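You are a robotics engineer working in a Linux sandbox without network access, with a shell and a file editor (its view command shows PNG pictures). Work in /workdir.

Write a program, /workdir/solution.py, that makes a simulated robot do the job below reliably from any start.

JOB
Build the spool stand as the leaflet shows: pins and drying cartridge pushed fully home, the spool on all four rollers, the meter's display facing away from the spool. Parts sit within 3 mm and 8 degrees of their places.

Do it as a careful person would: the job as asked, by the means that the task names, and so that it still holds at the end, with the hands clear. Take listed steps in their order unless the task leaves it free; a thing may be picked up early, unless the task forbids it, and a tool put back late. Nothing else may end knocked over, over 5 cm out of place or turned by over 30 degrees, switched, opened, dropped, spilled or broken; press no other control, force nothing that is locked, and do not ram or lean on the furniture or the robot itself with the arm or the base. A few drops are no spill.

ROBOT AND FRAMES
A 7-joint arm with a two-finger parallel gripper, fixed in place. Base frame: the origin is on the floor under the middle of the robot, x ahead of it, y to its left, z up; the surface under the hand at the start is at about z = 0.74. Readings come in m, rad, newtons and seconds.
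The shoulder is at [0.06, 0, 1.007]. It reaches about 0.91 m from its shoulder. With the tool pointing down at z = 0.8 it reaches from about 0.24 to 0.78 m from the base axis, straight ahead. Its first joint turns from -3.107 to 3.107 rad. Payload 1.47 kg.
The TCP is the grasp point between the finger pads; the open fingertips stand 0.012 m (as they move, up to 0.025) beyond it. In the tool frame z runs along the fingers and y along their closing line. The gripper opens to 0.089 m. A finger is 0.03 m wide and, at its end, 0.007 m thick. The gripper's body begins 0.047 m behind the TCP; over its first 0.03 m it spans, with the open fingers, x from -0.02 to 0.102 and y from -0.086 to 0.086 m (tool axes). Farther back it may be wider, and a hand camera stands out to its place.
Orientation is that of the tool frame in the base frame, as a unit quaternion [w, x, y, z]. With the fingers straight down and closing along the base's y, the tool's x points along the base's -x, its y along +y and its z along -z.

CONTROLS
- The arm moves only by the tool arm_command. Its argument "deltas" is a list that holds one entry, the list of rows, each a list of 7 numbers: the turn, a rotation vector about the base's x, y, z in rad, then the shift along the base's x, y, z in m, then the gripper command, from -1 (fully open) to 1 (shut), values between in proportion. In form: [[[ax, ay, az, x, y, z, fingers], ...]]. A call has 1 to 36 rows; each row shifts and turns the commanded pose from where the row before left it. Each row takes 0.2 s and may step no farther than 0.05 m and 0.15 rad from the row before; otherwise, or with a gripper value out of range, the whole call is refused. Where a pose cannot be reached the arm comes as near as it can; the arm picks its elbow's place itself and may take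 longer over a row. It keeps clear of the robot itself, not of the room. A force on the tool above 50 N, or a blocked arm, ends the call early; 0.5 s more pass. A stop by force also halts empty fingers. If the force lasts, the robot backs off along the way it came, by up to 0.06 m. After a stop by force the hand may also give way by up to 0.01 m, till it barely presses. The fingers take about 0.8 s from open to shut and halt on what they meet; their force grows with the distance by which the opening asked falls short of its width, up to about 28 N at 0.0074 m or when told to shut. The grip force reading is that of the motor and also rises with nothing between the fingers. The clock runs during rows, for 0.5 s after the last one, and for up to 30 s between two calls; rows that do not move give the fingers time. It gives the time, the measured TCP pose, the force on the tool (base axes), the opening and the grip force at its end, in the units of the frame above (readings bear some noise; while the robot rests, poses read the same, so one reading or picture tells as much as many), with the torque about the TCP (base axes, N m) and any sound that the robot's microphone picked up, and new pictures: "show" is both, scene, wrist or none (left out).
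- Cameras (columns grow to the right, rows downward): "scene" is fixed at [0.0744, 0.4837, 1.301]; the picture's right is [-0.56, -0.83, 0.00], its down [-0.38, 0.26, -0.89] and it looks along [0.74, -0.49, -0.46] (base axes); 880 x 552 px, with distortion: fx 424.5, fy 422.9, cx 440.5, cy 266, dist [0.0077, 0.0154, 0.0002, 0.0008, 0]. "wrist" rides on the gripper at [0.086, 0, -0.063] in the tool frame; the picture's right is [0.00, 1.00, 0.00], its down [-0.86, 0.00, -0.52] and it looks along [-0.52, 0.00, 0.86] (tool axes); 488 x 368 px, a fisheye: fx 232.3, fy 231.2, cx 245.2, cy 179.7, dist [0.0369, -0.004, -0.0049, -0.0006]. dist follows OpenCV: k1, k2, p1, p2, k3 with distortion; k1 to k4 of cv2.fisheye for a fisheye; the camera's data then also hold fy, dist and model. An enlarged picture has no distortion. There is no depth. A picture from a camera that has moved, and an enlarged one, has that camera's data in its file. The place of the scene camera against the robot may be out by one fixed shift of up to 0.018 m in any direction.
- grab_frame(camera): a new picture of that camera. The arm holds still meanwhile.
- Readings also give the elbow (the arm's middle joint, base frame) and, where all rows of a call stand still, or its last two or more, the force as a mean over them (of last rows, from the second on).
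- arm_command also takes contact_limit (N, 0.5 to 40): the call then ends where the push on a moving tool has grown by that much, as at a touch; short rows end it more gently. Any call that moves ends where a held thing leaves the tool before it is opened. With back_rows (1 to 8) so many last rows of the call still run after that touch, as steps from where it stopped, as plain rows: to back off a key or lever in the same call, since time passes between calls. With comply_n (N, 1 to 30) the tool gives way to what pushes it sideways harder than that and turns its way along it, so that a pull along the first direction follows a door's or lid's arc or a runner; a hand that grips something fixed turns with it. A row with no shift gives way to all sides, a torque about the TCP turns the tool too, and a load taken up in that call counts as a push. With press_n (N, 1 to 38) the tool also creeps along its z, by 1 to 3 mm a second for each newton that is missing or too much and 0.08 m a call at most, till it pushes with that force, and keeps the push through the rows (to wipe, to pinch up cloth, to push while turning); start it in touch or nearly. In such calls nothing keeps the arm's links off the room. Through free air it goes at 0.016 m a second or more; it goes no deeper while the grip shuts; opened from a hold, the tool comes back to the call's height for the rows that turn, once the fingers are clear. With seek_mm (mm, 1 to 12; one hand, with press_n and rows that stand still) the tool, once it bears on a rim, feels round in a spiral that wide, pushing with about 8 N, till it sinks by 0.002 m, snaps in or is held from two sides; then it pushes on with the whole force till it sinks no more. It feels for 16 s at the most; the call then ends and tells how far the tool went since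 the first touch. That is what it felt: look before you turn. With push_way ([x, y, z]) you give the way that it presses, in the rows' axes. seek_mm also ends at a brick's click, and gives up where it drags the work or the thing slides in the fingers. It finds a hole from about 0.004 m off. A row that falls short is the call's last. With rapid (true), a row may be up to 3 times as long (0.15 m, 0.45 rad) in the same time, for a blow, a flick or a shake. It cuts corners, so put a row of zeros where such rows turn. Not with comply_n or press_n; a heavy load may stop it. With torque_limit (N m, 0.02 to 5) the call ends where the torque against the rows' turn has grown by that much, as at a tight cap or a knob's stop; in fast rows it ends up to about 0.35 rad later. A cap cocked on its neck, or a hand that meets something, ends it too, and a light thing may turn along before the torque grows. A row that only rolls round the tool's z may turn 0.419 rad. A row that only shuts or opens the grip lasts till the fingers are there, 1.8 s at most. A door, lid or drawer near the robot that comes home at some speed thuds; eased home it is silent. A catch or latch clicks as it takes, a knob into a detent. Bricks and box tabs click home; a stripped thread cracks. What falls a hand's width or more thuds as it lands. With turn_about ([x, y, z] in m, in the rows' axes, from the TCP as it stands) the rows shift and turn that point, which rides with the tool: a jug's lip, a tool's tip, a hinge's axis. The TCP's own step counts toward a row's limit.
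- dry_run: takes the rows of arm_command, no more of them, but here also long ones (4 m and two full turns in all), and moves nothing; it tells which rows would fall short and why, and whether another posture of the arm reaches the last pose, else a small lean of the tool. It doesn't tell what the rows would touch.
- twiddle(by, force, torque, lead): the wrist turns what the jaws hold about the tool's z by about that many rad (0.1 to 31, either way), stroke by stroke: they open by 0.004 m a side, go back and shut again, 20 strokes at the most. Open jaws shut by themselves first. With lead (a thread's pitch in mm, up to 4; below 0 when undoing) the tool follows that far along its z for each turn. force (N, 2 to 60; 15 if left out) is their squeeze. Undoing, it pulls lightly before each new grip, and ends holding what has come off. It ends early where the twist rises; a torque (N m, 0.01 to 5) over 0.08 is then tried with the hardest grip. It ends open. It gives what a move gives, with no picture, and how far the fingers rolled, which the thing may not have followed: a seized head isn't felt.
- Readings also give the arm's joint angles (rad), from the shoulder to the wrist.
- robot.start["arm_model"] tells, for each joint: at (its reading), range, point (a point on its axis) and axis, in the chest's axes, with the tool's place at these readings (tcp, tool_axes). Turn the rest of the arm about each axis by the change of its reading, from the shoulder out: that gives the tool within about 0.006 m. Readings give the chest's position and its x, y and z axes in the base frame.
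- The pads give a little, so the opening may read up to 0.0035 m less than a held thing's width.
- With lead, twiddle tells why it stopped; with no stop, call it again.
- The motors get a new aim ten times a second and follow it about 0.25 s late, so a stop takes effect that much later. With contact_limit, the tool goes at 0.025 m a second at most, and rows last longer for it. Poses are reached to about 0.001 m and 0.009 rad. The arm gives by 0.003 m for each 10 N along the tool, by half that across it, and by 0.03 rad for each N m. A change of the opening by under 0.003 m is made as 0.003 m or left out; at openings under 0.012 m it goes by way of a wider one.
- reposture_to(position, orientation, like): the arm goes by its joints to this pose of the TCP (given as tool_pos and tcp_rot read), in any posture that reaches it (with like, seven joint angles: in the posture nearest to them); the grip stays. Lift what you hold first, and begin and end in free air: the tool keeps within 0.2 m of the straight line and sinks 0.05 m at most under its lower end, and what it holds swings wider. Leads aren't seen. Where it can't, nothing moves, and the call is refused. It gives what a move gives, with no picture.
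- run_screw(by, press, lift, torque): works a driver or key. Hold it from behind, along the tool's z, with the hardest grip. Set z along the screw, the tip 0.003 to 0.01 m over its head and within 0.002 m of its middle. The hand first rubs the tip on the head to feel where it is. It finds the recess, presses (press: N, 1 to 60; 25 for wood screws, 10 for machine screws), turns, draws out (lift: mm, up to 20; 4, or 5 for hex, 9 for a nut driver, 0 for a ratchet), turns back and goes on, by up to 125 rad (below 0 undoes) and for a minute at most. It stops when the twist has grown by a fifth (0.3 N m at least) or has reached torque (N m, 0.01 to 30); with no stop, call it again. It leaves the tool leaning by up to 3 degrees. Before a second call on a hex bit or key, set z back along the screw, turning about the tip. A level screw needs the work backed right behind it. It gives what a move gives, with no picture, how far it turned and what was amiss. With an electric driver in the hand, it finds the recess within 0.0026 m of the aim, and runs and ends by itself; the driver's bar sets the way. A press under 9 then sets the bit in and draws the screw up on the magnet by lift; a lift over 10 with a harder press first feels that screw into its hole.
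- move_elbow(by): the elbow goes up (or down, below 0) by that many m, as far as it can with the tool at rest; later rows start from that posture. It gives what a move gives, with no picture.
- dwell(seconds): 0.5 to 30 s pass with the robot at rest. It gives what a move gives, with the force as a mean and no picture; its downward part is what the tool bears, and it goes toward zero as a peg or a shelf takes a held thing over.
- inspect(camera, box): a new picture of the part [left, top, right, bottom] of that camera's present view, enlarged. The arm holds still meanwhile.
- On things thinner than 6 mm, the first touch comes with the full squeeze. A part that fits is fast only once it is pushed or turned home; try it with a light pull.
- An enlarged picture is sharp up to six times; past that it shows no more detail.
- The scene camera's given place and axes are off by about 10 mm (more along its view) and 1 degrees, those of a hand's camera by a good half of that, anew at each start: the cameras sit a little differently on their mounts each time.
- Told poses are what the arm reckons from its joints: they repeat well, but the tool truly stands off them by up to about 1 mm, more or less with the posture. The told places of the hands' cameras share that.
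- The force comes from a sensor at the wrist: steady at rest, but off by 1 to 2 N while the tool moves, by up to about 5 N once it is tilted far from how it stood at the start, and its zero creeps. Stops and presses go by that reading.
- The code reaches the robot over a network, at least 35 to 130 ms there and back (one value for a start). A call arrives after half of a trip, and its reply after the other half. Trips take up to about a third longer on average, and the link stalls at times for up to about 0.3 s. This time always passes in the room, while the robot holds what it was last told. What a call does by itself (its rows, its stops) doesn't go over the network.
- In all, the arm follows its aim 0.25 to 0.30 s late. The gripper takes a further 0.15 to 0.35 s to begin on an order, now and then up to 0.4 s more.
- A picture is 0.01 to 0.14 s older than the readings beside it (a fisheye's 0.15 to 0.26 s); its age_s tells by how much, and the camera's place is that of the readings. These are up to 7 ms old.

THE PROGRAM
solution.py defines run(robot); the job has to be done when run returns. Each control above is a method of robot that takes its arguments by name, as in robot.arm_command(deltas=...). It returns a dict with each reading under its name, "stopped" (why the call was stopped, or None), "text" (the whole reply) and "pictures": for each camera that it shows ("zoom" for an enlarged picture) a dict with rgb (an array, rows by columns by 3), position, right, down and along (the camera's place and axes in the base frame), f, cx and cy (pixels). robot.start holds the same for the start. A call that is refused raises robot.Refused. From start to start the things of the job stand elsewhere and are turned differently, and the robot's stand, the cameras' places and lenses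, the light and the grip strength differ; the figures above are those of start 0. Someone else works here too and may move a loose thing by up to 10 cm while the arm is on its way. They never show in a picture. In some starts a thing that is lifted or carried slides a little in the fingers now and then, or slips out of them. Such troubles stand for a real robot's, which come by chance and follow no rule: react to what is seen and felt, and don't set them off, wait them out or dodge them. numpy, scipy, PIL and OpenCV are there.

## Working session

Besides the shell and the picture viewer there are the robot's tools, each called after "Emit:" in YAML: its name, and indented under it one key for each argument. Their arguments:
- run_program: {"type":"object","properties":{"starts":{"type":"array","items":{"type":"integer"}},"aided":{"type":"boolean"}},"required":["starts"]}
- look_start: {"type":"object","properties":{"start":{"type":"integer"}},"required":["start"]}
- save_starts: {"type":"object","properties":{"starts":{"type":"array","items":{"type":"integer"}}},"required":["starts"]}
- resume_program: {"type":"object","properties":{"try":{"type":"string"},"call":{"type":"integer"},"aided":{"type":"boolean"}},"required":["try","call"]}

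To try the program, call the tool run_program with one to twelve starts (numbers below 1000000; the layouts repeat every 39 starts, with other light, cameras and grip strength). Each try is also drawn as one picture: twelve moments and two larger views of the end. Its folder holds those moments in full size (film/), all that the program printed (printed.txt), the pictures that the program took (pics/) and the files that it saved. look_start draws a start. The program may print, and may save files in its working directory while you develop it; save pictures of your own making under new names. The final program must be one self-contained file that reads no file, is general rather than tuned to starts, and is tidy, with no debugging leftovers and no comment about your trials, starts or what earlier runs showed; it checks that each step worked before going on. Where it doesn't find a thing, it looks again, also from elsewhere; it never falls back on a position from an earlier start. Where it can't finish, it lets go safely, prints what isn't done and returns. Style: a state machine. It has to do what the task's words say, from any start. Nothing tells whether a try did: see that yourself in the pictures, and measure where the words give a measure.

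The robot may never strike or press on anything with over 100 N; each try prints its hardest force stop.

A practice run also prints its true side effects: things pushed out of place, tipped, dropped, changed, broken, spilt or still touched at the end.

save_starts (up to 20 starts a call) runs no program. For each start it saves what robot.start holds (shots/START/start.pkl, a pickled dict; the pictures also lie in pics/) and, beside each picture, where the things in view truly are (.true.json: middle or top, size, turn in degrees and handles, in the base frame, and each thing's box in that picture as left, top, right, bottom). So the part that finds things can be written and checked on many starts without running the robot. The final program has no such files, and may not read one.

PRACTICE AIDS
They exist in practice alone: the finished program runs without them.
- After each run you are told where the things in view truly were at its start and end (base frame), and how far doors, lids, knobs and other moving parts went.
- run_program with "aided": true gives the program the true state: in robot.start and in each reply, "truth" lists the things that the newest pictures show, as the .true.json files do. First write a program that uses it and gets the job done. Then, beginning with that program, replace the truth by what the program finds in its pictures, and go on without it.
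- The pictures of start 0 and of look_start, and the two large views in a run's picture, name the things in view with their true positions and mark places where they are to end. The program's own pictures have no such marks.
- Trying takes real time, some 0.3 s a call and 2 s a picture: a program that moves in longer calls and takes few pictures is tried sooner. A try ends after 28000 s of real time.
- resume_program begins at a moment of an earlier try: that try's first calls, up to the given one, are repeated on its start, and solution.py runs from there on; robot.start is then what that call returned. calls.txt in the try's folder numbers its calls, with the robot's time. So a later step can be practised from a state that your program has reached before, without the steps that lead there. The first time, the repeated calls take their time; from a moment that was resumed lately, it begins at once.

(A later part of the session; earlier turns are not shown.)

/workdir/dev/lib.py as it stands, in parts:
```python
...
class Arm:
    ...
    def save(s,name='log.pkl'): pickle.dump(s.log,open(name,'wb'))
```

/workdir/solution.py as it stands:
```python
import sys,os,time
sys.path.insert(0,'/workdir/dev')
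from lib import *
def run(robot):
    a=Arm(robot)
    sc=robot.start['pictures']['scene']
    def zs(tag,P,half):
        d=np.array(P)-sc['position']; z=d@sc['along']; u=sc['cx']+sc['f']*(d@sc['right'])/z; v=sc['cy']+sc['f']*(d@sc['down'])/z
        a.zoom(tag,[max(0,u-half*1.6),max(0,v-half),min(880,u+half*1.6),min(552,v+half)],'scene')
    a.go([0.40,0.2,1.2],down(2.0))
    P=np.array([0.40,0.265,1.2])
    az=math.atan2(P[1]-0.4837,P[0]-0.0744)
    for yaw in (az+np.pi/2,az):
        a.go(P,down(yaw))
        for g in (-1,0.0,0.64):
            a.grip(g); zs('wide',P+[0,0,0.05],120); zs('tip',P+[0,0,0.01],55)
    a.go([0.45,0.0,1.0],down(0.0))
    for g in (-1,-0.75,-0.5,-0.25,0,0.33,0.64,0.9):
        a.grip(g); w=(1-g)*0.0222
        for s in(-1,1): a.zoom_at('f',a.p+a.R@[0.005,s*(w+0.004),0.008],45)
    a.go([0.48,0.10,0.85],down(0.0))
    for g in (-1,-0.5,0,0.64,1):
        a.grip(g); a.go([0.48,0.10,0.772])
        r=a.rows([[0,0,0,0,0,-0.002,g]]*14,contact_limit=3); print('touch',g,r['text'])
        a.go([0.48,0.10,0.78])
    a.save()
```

View /workdir/dev/a.png

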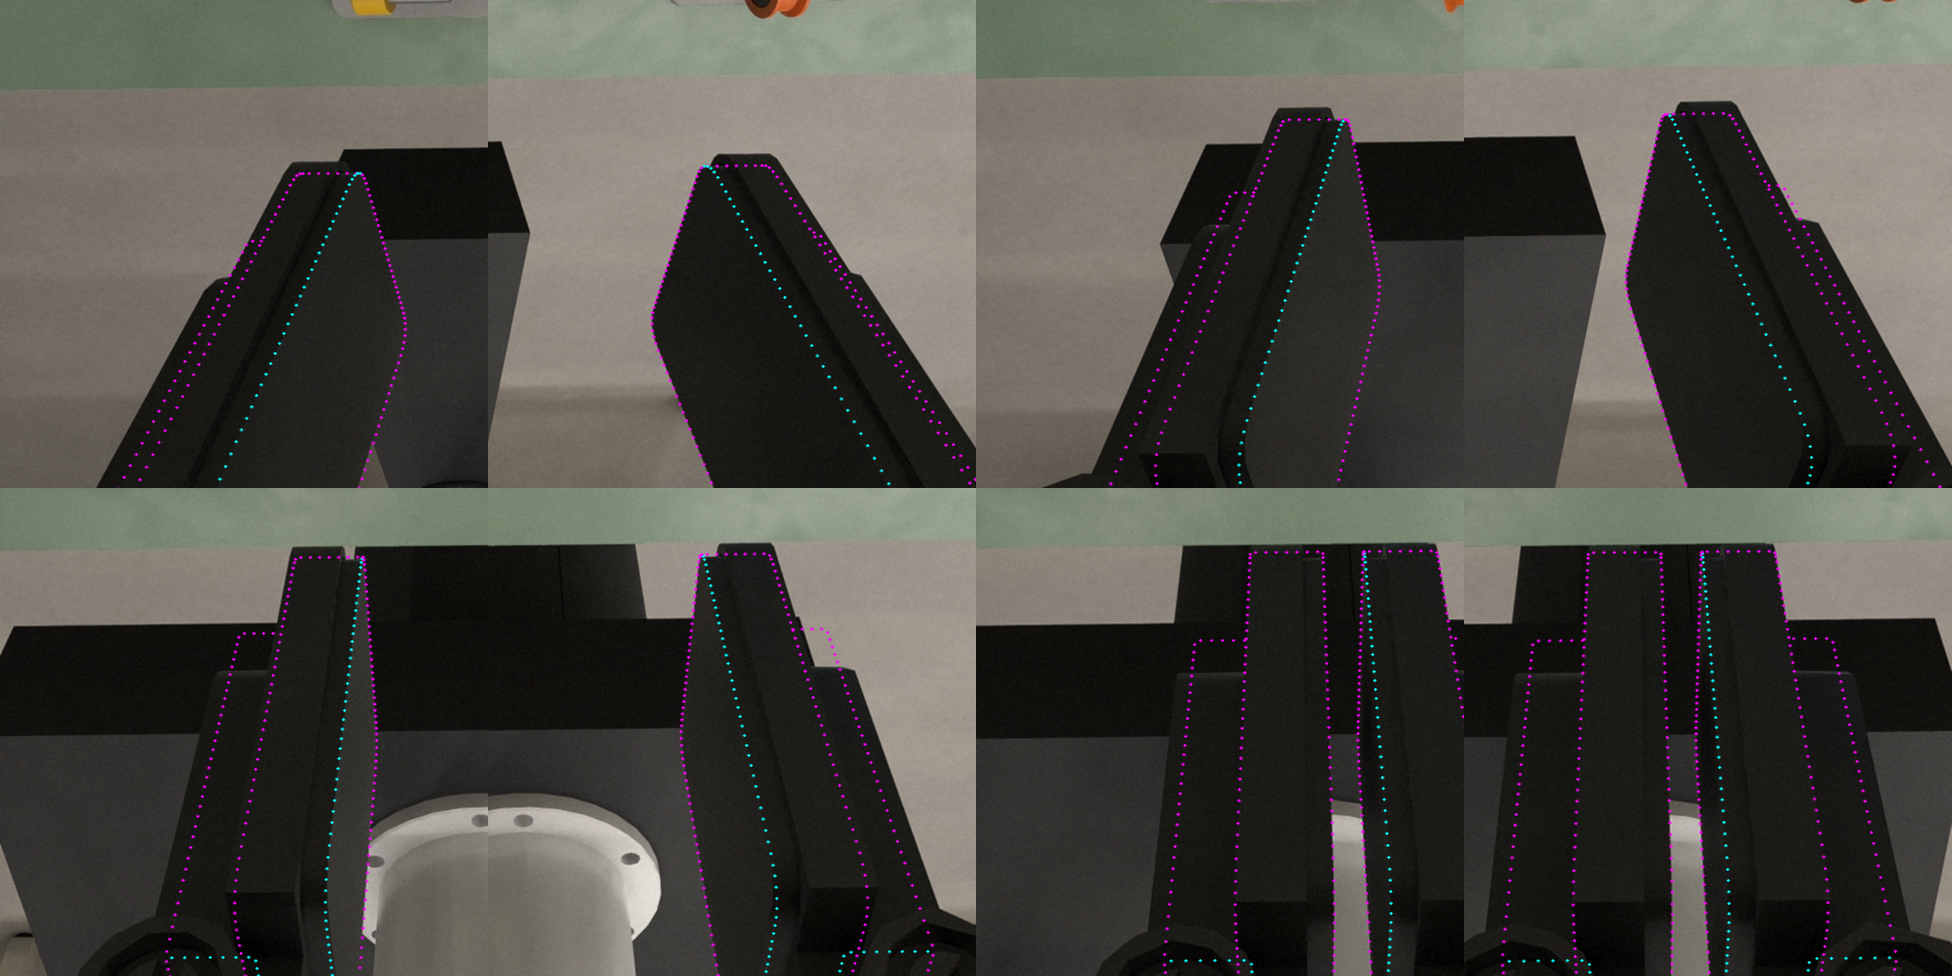

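```bash
cd /workdir
mkdir -p src; cat > src/a_geometry.py <<'E'
"""Builds the spool stand of the leaflet: rollers, pins, guide, meter, spool, cartridge."""
import math

import cv2
import numpy as np
from scipy.spatial import ConvexHull
from scipy.spatial.transform import Rotation

MM = 1e-3
TABLE = 0.74
X, Y, Z = np.eye(3)
norm = np.linalg.norm
inv = np.linalg.inv


# ---------------------------------------------------------------- poses

def pose(rotation=None, place=(0, 0, 0)):
    T = np.eye(4)
    T[:3, 3] = place
    if rotation is not None:
        T[:3, :3] = rotation
    return T


def turn(vector):
    return Rotation.from_rotvec(vector).as_matrix()


def turn_of(rotation):
    return Rotation.from_matrix(rotation).as_rotvec()


def twist(x):
    return pose(turn(x[3:]), x[:3])


def level(place, yaw=0.0):
    return pose(turn(Z * yaw), place)


def apply(T, points):
    return np.asarray(points) @ T[:3, :3].T + T[:3, 3]


def moved(T, shift):
    return pose(T[:3, :3], T[:3, 3] + shift)


def nudged(T, x):
    """T shifted by x[:3] and turned by x[3:] about its own origin, in the outer axes."""
    return pose(turn(x[3:]) @ T[:3, :3], T[:3, 3] + x[:3])


def change(A, B):
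    """The nudge that takes A to B."""
    return np.r_[B[:3, 3] - A[:3, 3], turn_of(B[:3, :3] @ A[:3, :3].T)]


def unit(v):
    return v / max(norm(v), 1e-12)


def angle(a, b):
    return math.acos(np.clip(unit(a) @ unit(b), -1, 1))


def wrap(a):
    return (a + math.pi) % (2 * math.pi) - math.pi


def heading(v):
    return math.atan2(v[1], v[0])


def swing(a, b):
    """The smallest rotation that takes direction a to direction b."""
    return turn(unit(np.cross(a, b)) * angle(a, b))


def hand_down(yaw):
    """Fingers straight down, the camera on the side that yaw points to."""
    return turn(Z * yaw) @ np.diag([1.0, -1.0, -1.0])


E
cat > src/b_shapes.py <<'E'
# ---------------------------------------------------------------- shapes (drawn in mm)

BLUE, ORANGE, YELLOW, GREEN, BLACK, RED, WHITE, PLAIN = range(8)


def box(xs, ys, zs):
    return np.array([[x, y, z] for x in xs for y in ys for z in zs], float)


def ring(radius, x, n=32):
    a = (np.arange(n) + 0.5) * 2 * math.pi / n
    return np.c_[np.full(n, x), radius * np.cos(a), radius * np.sin(a)]


def lathe(profile, n=32):
    return np.vstack([ring(radius, x, n) for x, radius in profile])


def rounded(width, length, radius, z, n=4):
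    return np.array([[sx * (width / 2 - radius) + radius * math.cos(a),
                      sy * (length / 2 - radius) + radius * math.sin(a), z]
                     for k, (sx, sy) in enumerate([(1, 1), (-1, 1), (-1, -1), (1, -1)])
                     for a in np.linspace(k, k + 1, n + 1) * math.pi / 2])


def rectangle(a, b, z):
    return np.array([[-a, -b, z], [a, -b, z], [a, b, z], [-a, b, z]], float)


class Shape:
    """Convex solids of known colours and lines drawn on them, with points along all edges."""

    def __init__(self, solids, lines=(), step=1.5):
        self.tones, self.planes, self.corners = [], [], []
        edges = []
        for tone, points in solids:
            hull = ConvexHull(points)
            normals = hull.equations[:, :3]
            self.tones.append(tone)
            self.planes.append(np.unique(np.round(hull.equations, 5), axis=0) * [1, 1, 1, MM])
            self.corners.append(points[hull.vertices] * MM)
            for i, neighbours in enumerate(hull.neighbors):
                for k, j in enumerate(neighbours):
                    bend = normals[i] @ normals[j]
                    if j > i and bend < 0.99999:
                        a, b = points[np.delete(hull.simplices[i], k)]
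                        edges.append((a, b, normals[i], normals[j], bend < 0.85, tone))
        for points, normal in lines:
            edges += [(a, b, normal, normal, True, PLAIN) for a, b in zip(points, np.roll(points, -1, 0))]
        a, b, side0, side1, sharp, tone = map(np.array, zip(*edges))
        length = norm(b - a, axis=1)
        count = np.maximum(1, np.round(length / step)).astype(int)
        e = np.repeat(np.arange(len(count)), count)
        share = (np.concatenate([np.arange(n) for n in count]) + 0.5) / count[e]
        self.points = (a[e] + (b - a)[e] * share[:, None]) * MM
        self.along = ((b - a) / length[:, None])[e]
        self.side0, self.side1, self.sharp, self.tone = side0[e], side1[e], sharp[e], tone[e]
        self.length = (length / count)[e] * MM
        self.hull = np.vstack(self.corners)
        self.middle = (self.hull.min(0) + self.hull.max(0)) / 2
        self.radius = norm(self.hull - self.middle, axis=1).max()
        centres = [c.mean(0) for c in self.corners]
        self.balls = [(m, norm(c - m, axis=1).max()) for c, m in zip(self.corners, centres)]

    def crosses(self, points, eye, start=0.0, grow=-1e-4, tone=None):
        """Which of the lines from the points to the eye pass through a solid."""
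        ray = eye - points
        hit = np.zeros(len(points), bool)
        for planes, own, (centre, radius) in zip(self.planes, self.tones, self.balls):
            if tone is not None and own != tone:
                continue
            near = norm(np.cross(centre - points, ray), axis=1) < (radius + 2 * abs(grow)) * norm(ray, axis=1)
            i = np.flatnonzero(near & ~hit)
            rate = ray[i] @ planes[:, :3].T
            rate[rate == 0] = 1e-12
            t = (grow - points[i] @ planes[:, :3].T - planes[:, 3]) / rate
            hit[i] = np.where(rate < 0, t, start).max(1, initial=start) < np.where(rate > 0, t, 1).min(1, initial=1)
        return hit

    def gaps(self, points, cap):
        """How far each point lies outside the solids, up to cap; below zero inside."""
        gap = np.full(len(points), cap)
        for planes, (centre, radius) in zip(self.planes, self.balls):
            i = np.flatnonzero(norm(points - centre, axis=1) < radius + cap)
            gap[i] = np.minimum(gap[i], (points[i] @ planes[:, :3].T + planes[:, 3]).max(1))
        return gap


FORK_ROWS = (-15, 65)
FORK_X, FORK_OUTSIDE, AXLE_Z = 20.5, 33, 43.5
PLATE_Z = 11.5
GUIDE_SOCKET, METER_SOCKET = (-30, -77), (28, -77)


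def base_shape():
    plate = [rounded(118, 198, 11, PLATE_Z), rounded(120, 200, 12, PLATE_Z - 1), rounded(120, 200, 12, 3.5)]
    solids, lines = [np.vstack(plate)], []
    for y in FORK_ROWS:
        for s in (-1, 1):
            solids.append(box((s * 13.9, s * 27.1), (y - 10.5, y + 10.5), (PLATE_Z, 30.8)))
            for a, b in ((9, 13.9), (27.1, FORK_OUTSIDE)):
                eye = [(s * a, 7.9), (s * (a + 0.6), 8.5), (s * (b - 0.6), 8.5), (s * b, 7.9)]
                solids.append(lathe(eye, 24) + [0, y, AXLE_Z])
                solids.append(np.vstack([box((s * a, s * b), (y - 11, y + 11), (PLATE_Z,)),
                                         box((s * a, s * b), (y - 6.5, y + 6.5), (38,))]))
                lines += [(ring(4.8, s * x, 16) + [0, y, AXLE_Z], X * s * way) for x, way in ((a, -1), (b, 1))]
    for (x, y), a, b, z in ((METER_SOCKET, 15.3, 8.3, 19.5), (GUIDE_SOCKET, 12.3, 9.3, 23.5)):
        solids.append(box((x - a, x + a), (y - b, y + b), (PLATE_Z, z)))
        lines.append((rectangle(a - 2.05, b - 2.05, z) + [x, y, 0], Z))
    return Shape([(BLUE, s) for s in solids], lines)


def roller_shape():
    solids = [lathe([(s * 6, 15), (s * 4.8, 15), (s * 3, 12.5)]) for s in (-1, 1)]
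    solids.append(lathe([(-3.5, 12.5), (3.5, 12.5)]))
    lines = [(ring(radius, s * 6), X * s) for s in (-1, 1) for radius in (11, 6)]
    return Shape([(ORANGE, s) for s in solids], lines, 1)


def pin_shape():
    return Shape([(YELLOW, lathe([(-19, 7), (-18, 8), (-6.5, 8), (-6, 7.5)])),
                  (PLAIN, lathe([(-7, 3.95), (17, 3.95), (19, 1.95)]))], step=1)


def guide_shape():
    eye = lathe([(-6, 10.5), (-5.5, 11), (5.5, 11), (6, 10.5)])[:, [1, 0, 2]] + [0, 0, 26]
    lines = [(ring(4.8, s * 6, 16)[:, [1, 0, 2]] + [0, 0, 26], Y * s) for s in (-1, 1)]
    return Shape([(GREEN, box((-9, 9), (-6, 6), (-37, 19.5))), (GREEN, eye)], lines)


def meter_shape():
    body = np.vstack([box((-16, 16), (-5, 5), (-6, 14)), box((-14, 14), (-7, 7), (-6, 14)),
                      box((-14, 14), (-5, 5), (-8, 16))])
    display = rectangle(12, 7, -7.3)[:, [0, 2, 1]] + [0, 0, 5]
    return Shape([(BLACK, body), (BLACK, box((-12, 12), (-5, 5), (-16, -7)))], [(display, -Y)], 1)


def spool_shape():
    flanges = [(BLACK, lathe([(s * 21.8, 70), (s * 19.6, 70)], 48)) for s in (-1, 1)]
    lines = [(ring(26.2, s * 21.8), X * s) for s in (-1, 1)]
    return Shape(flanges + [(RED, lathe([(-20.5, 60), (20.5, 60)], 48))], lines, 3)


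def cartridge_shape():
    return Shape([(WHITE, lathe([(-29.5, 11), (-12.5, 11)])), (WHITE, lathe([(-13.5, 29), (-10.5, 29)])),
                  (WHITE, lathe([(-11.5, 25), (26.5, 25), (29.5, 22)]))])


def tip_depth(opening):
    """How far the fingertips stand beyond the TCP: they swing on 55 mm links."""
    return math.sqrt(0.055 ** 2 - (opening / 2 - 0.00894) ** 2) - 0.02974


def finger_solids(opening):
    y, z = opening / 2 / MM, tip_depth(opening) / MM
    solids = []
    for s in (-1, 1):
        for half, inner, outer, end in ((15, 0, 2.2, -0.5), (16, 2, 6.5, 0.4)):
            outline = rounded(2 * half, 39, 3, 0, 3)[:, [0, 2, 1]] + [0, 0, z + end - 19.5]
            solids.append(np.vstack([outline + [0, s * (y + d), 0] for d in (inner, outer)]))
        solids.append(np.vstack([box((-8, 8), (s * (y + 6), s * (y + 12.5)), (z - 39, z - 11)),
                                 box((-4, 4), (s * (y + 6), s * (y + 12.5)), (z - 6,))]))
    return solids


def hand_solids(opening):
    y, z = opening / 2 / MM, tip_depth(opening) / MM
    solids = finger_solids(opening)
    for s in (-1, 1):
        solids.append(np.vstack([box((-15, 15), (s * (y + 3), s * (y + 18)), (z - 35, z - 48)),
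                                 box((-15, 15), (s * (y / 2 + 10), s * (y + 42)), (z - 62,))]))
        solids.append(box((-8, 8), (s * 30, s * (y / 1.6 + 59)), (z - 60, z - 100)))
    solids.append(np.vstack([box((-21, 21), (-46, 46), (-47,)), box((-24, 24), (-52, 52), (-53,)),
                             box((-38, 38), (-52, 52), (-150,))]))
    return solids


SHAPES = {"base": base_shape(), "roller": roller_shape(), "pin": pin_shape(), "guide": guide_shape(),
          "meter": meter_shape(), "spool": spool_shape(), "cartridge": cartridge_shape()}


E
cat > dev/colstat.py <<'E'
import sys,json,pickle,numpy as np,cv2
from PIL import Image
out=[]
for i in list(range(41))+[78]:
    s=pickle.load(open(f'/workdir/shots/{i}/start.pkl','rb'))
    out.append(cv2.resize(s['pictures']['wrist']['rgb'],(280,211),interpolation=cv2.INTER_AREA))
Image.fromarray(np.vstack([np.hstack(out[k:k+7]) for k in range(0,42,7)])).save('/workdir/dev/a.png')
E
python3 dev/colstat.py
```

```text
(no output)
```

View /workdir/dev/a.png

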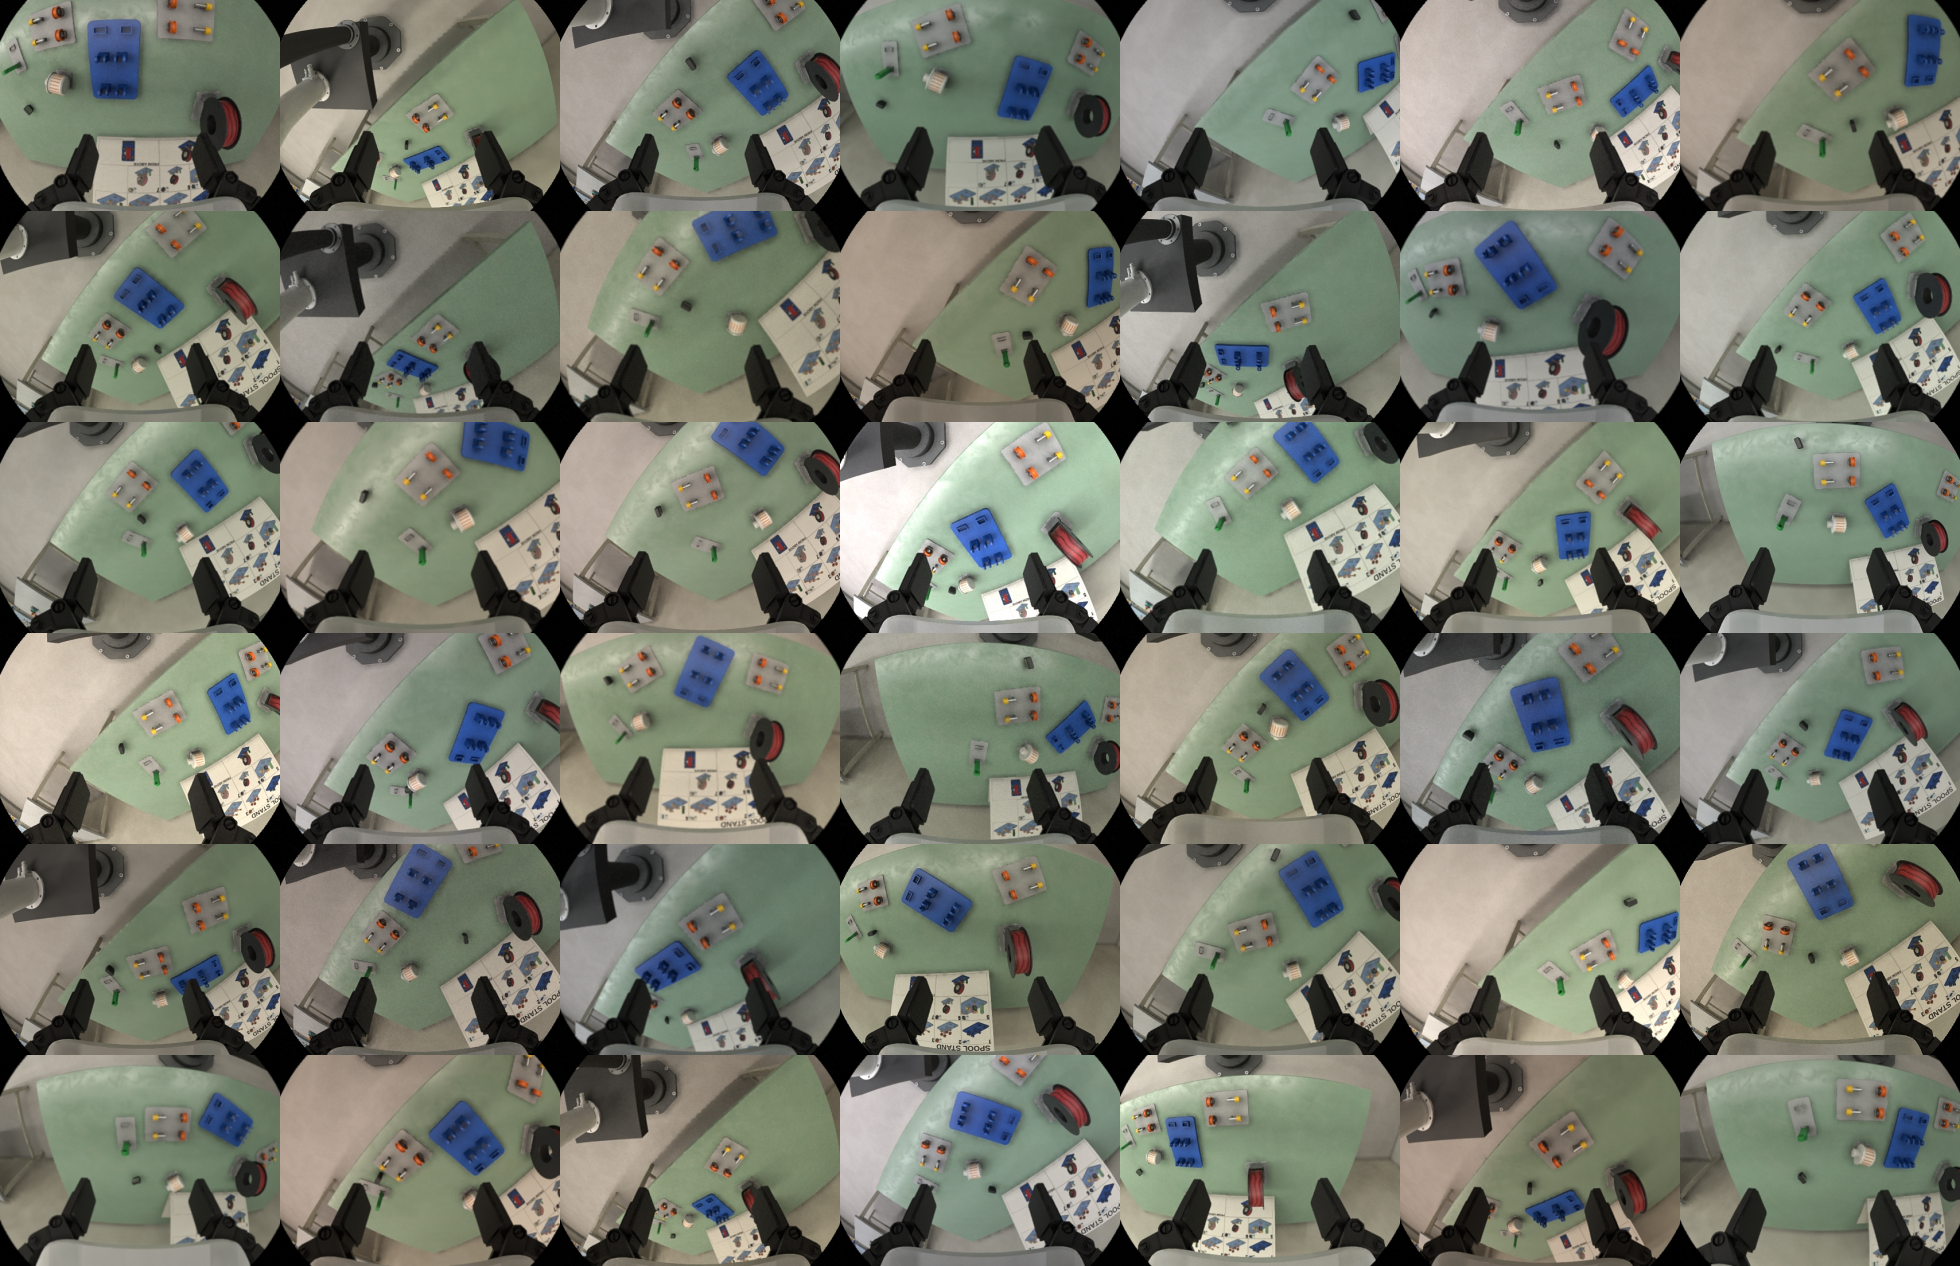

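```bash
cd /workdir; cat > dev/colstat.py <<'E'
import sys,json,pickle,numpy as np,cv2
from PIL import Image
rows={}
tabs=[]
for i in list(range(41))+[78]:
    s=pickle.load(open(f'/workdir/shots/{i}/start.pkl','rb'))
    for c in ['wrist','scene']:
        rgb=cv2.GaussianBlur(s['pictures'][c]['rgb'].astype(np.float32),(0,0),.6)
        r,g,b=rgb.transpose(2,0,1)
        m=(g>r*1.06)&(g>b*1.04)&(g>50)&(g<r*1.6)
        ref=np.median(rgb[m],axis=0); tabs.append(np.r_[ref,ref/ref[1]])
        n=rgb/ref*[115,140,112]
        hsv=cv2.cvtColor(n/255,cv2.COLOR_RGB2HSV) if n.dtype==np.float32 else cv2.cvtColor((n/255).astype(np.float32),cv2.COLOR_RGB2HSV)
        if c=='scene': continue
        rows.setdefault('table',[]).append(hsv[m][::97])
        for t in json.load(open(f'/workdir/shots/{i}/pics/000_{c}.true.json'))['things']:
            l,tp,rr,bt=t['box']; rows.setdefault(t['name'],[]).append(hsv[max(0,tp):bt,max(0,l):rr].reshape(-1,3))
tabs=np.array(tabs); print(tabs.min(0),np.median(tabs,0),tabs.max(0))
ims=[]
for k in ['table','roller stand base','orange roller','yellow axle pin','green filament guide','damp meter','small red spool','white drying cartridge']:
    a=np.vstack(rows[k])
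    h1=np.histogram2d(a[:,1],(a[:,0]+30)%360,bins=(50,90),range=((0,1),(0,360)))[0]
    h2=np.histogram2d(a[:,1],a[:,2],bins=(50,60),range=((0,1),(0,1.2)))[0]
    im=np.hstack([np.log1p(h)/np.log1p(h.max()) for h in(h1,h2)])
    im=cv2.applyColorMap(cv2.resize((im*255).astype(np.uint8),None,fx=5,fy=5,interpolation=0),cv2.COLORMAP_INFERNO)[...,::-1].copy()
    for x in range(0,360,30): cv2.putText(im,str(x-30),(int(x*1.25),245),0,.35,(0,255,0))
    for x in range(0,12,2): cv2.putText(im,str(x/10),(450+x*25,245),0,.35,(0,255,255))
    for y in range(0,10,2): cv2.line(im,(0,y*25),(750,y*25),(60,60,60))
    cv2.putText(im,k,(300,225),0,.6,(255,255,255)); ims.append(im)
Image.fromarray(np.vstack([np.hstack(ims[k:k+2]) for k in range(0,8,2)])).save('/workdir/dev/a.png')
E
python3 dev/colstat.py
```

```text
Traceback (most recent call last):
  File "/workdir/dev/colstat.py", line 17, in <module>
    l,tp,rr,bt=t['box']; rows.setdefault(t['name'],[]).append(hsv[max(0,tp):bt,max(0,l):rr].reshape(-1,3))
               ~^^^^^^^
KeyError: 'box'
```

View /workdir/dev/a.png

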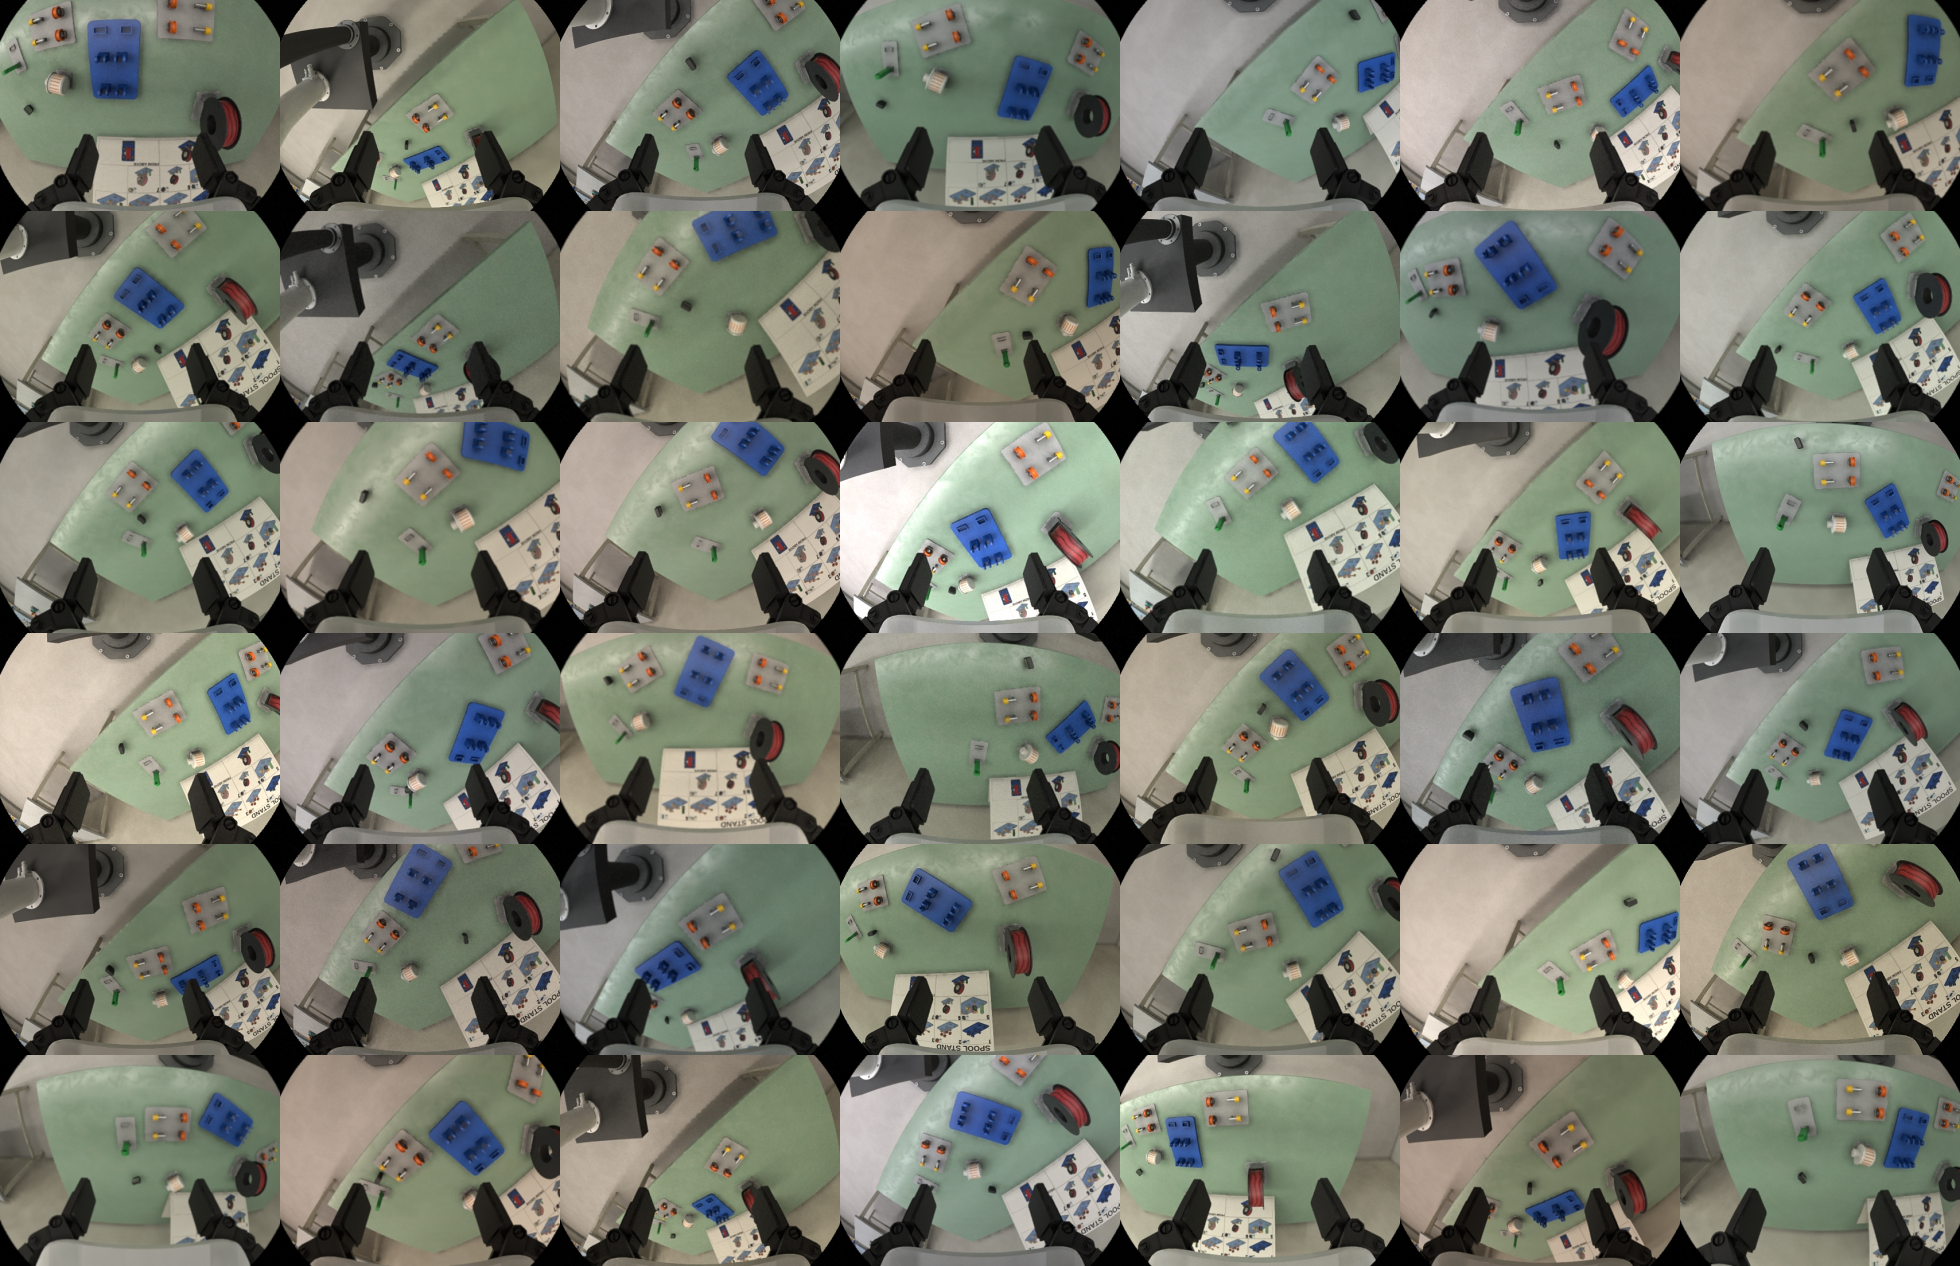

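```bash
cd /workdir; sed -i "s/            l,tp,rr,bt=t\['box'\];/            l,tp,rr,bt=t.get('box',[0,0,0,0]);/" dev/colstat.py; python3 dev/colstat.py
```

```text
[ 90.36087    106.82338     87.46606      0.82129526   1.
   0.7624088 ] [117.73045   133.24425   110.181274    0.8756986   1.          0.8188411] [171.9026     199.45871    172.9137       0.93279403   1.
   0.9102285 ]
```

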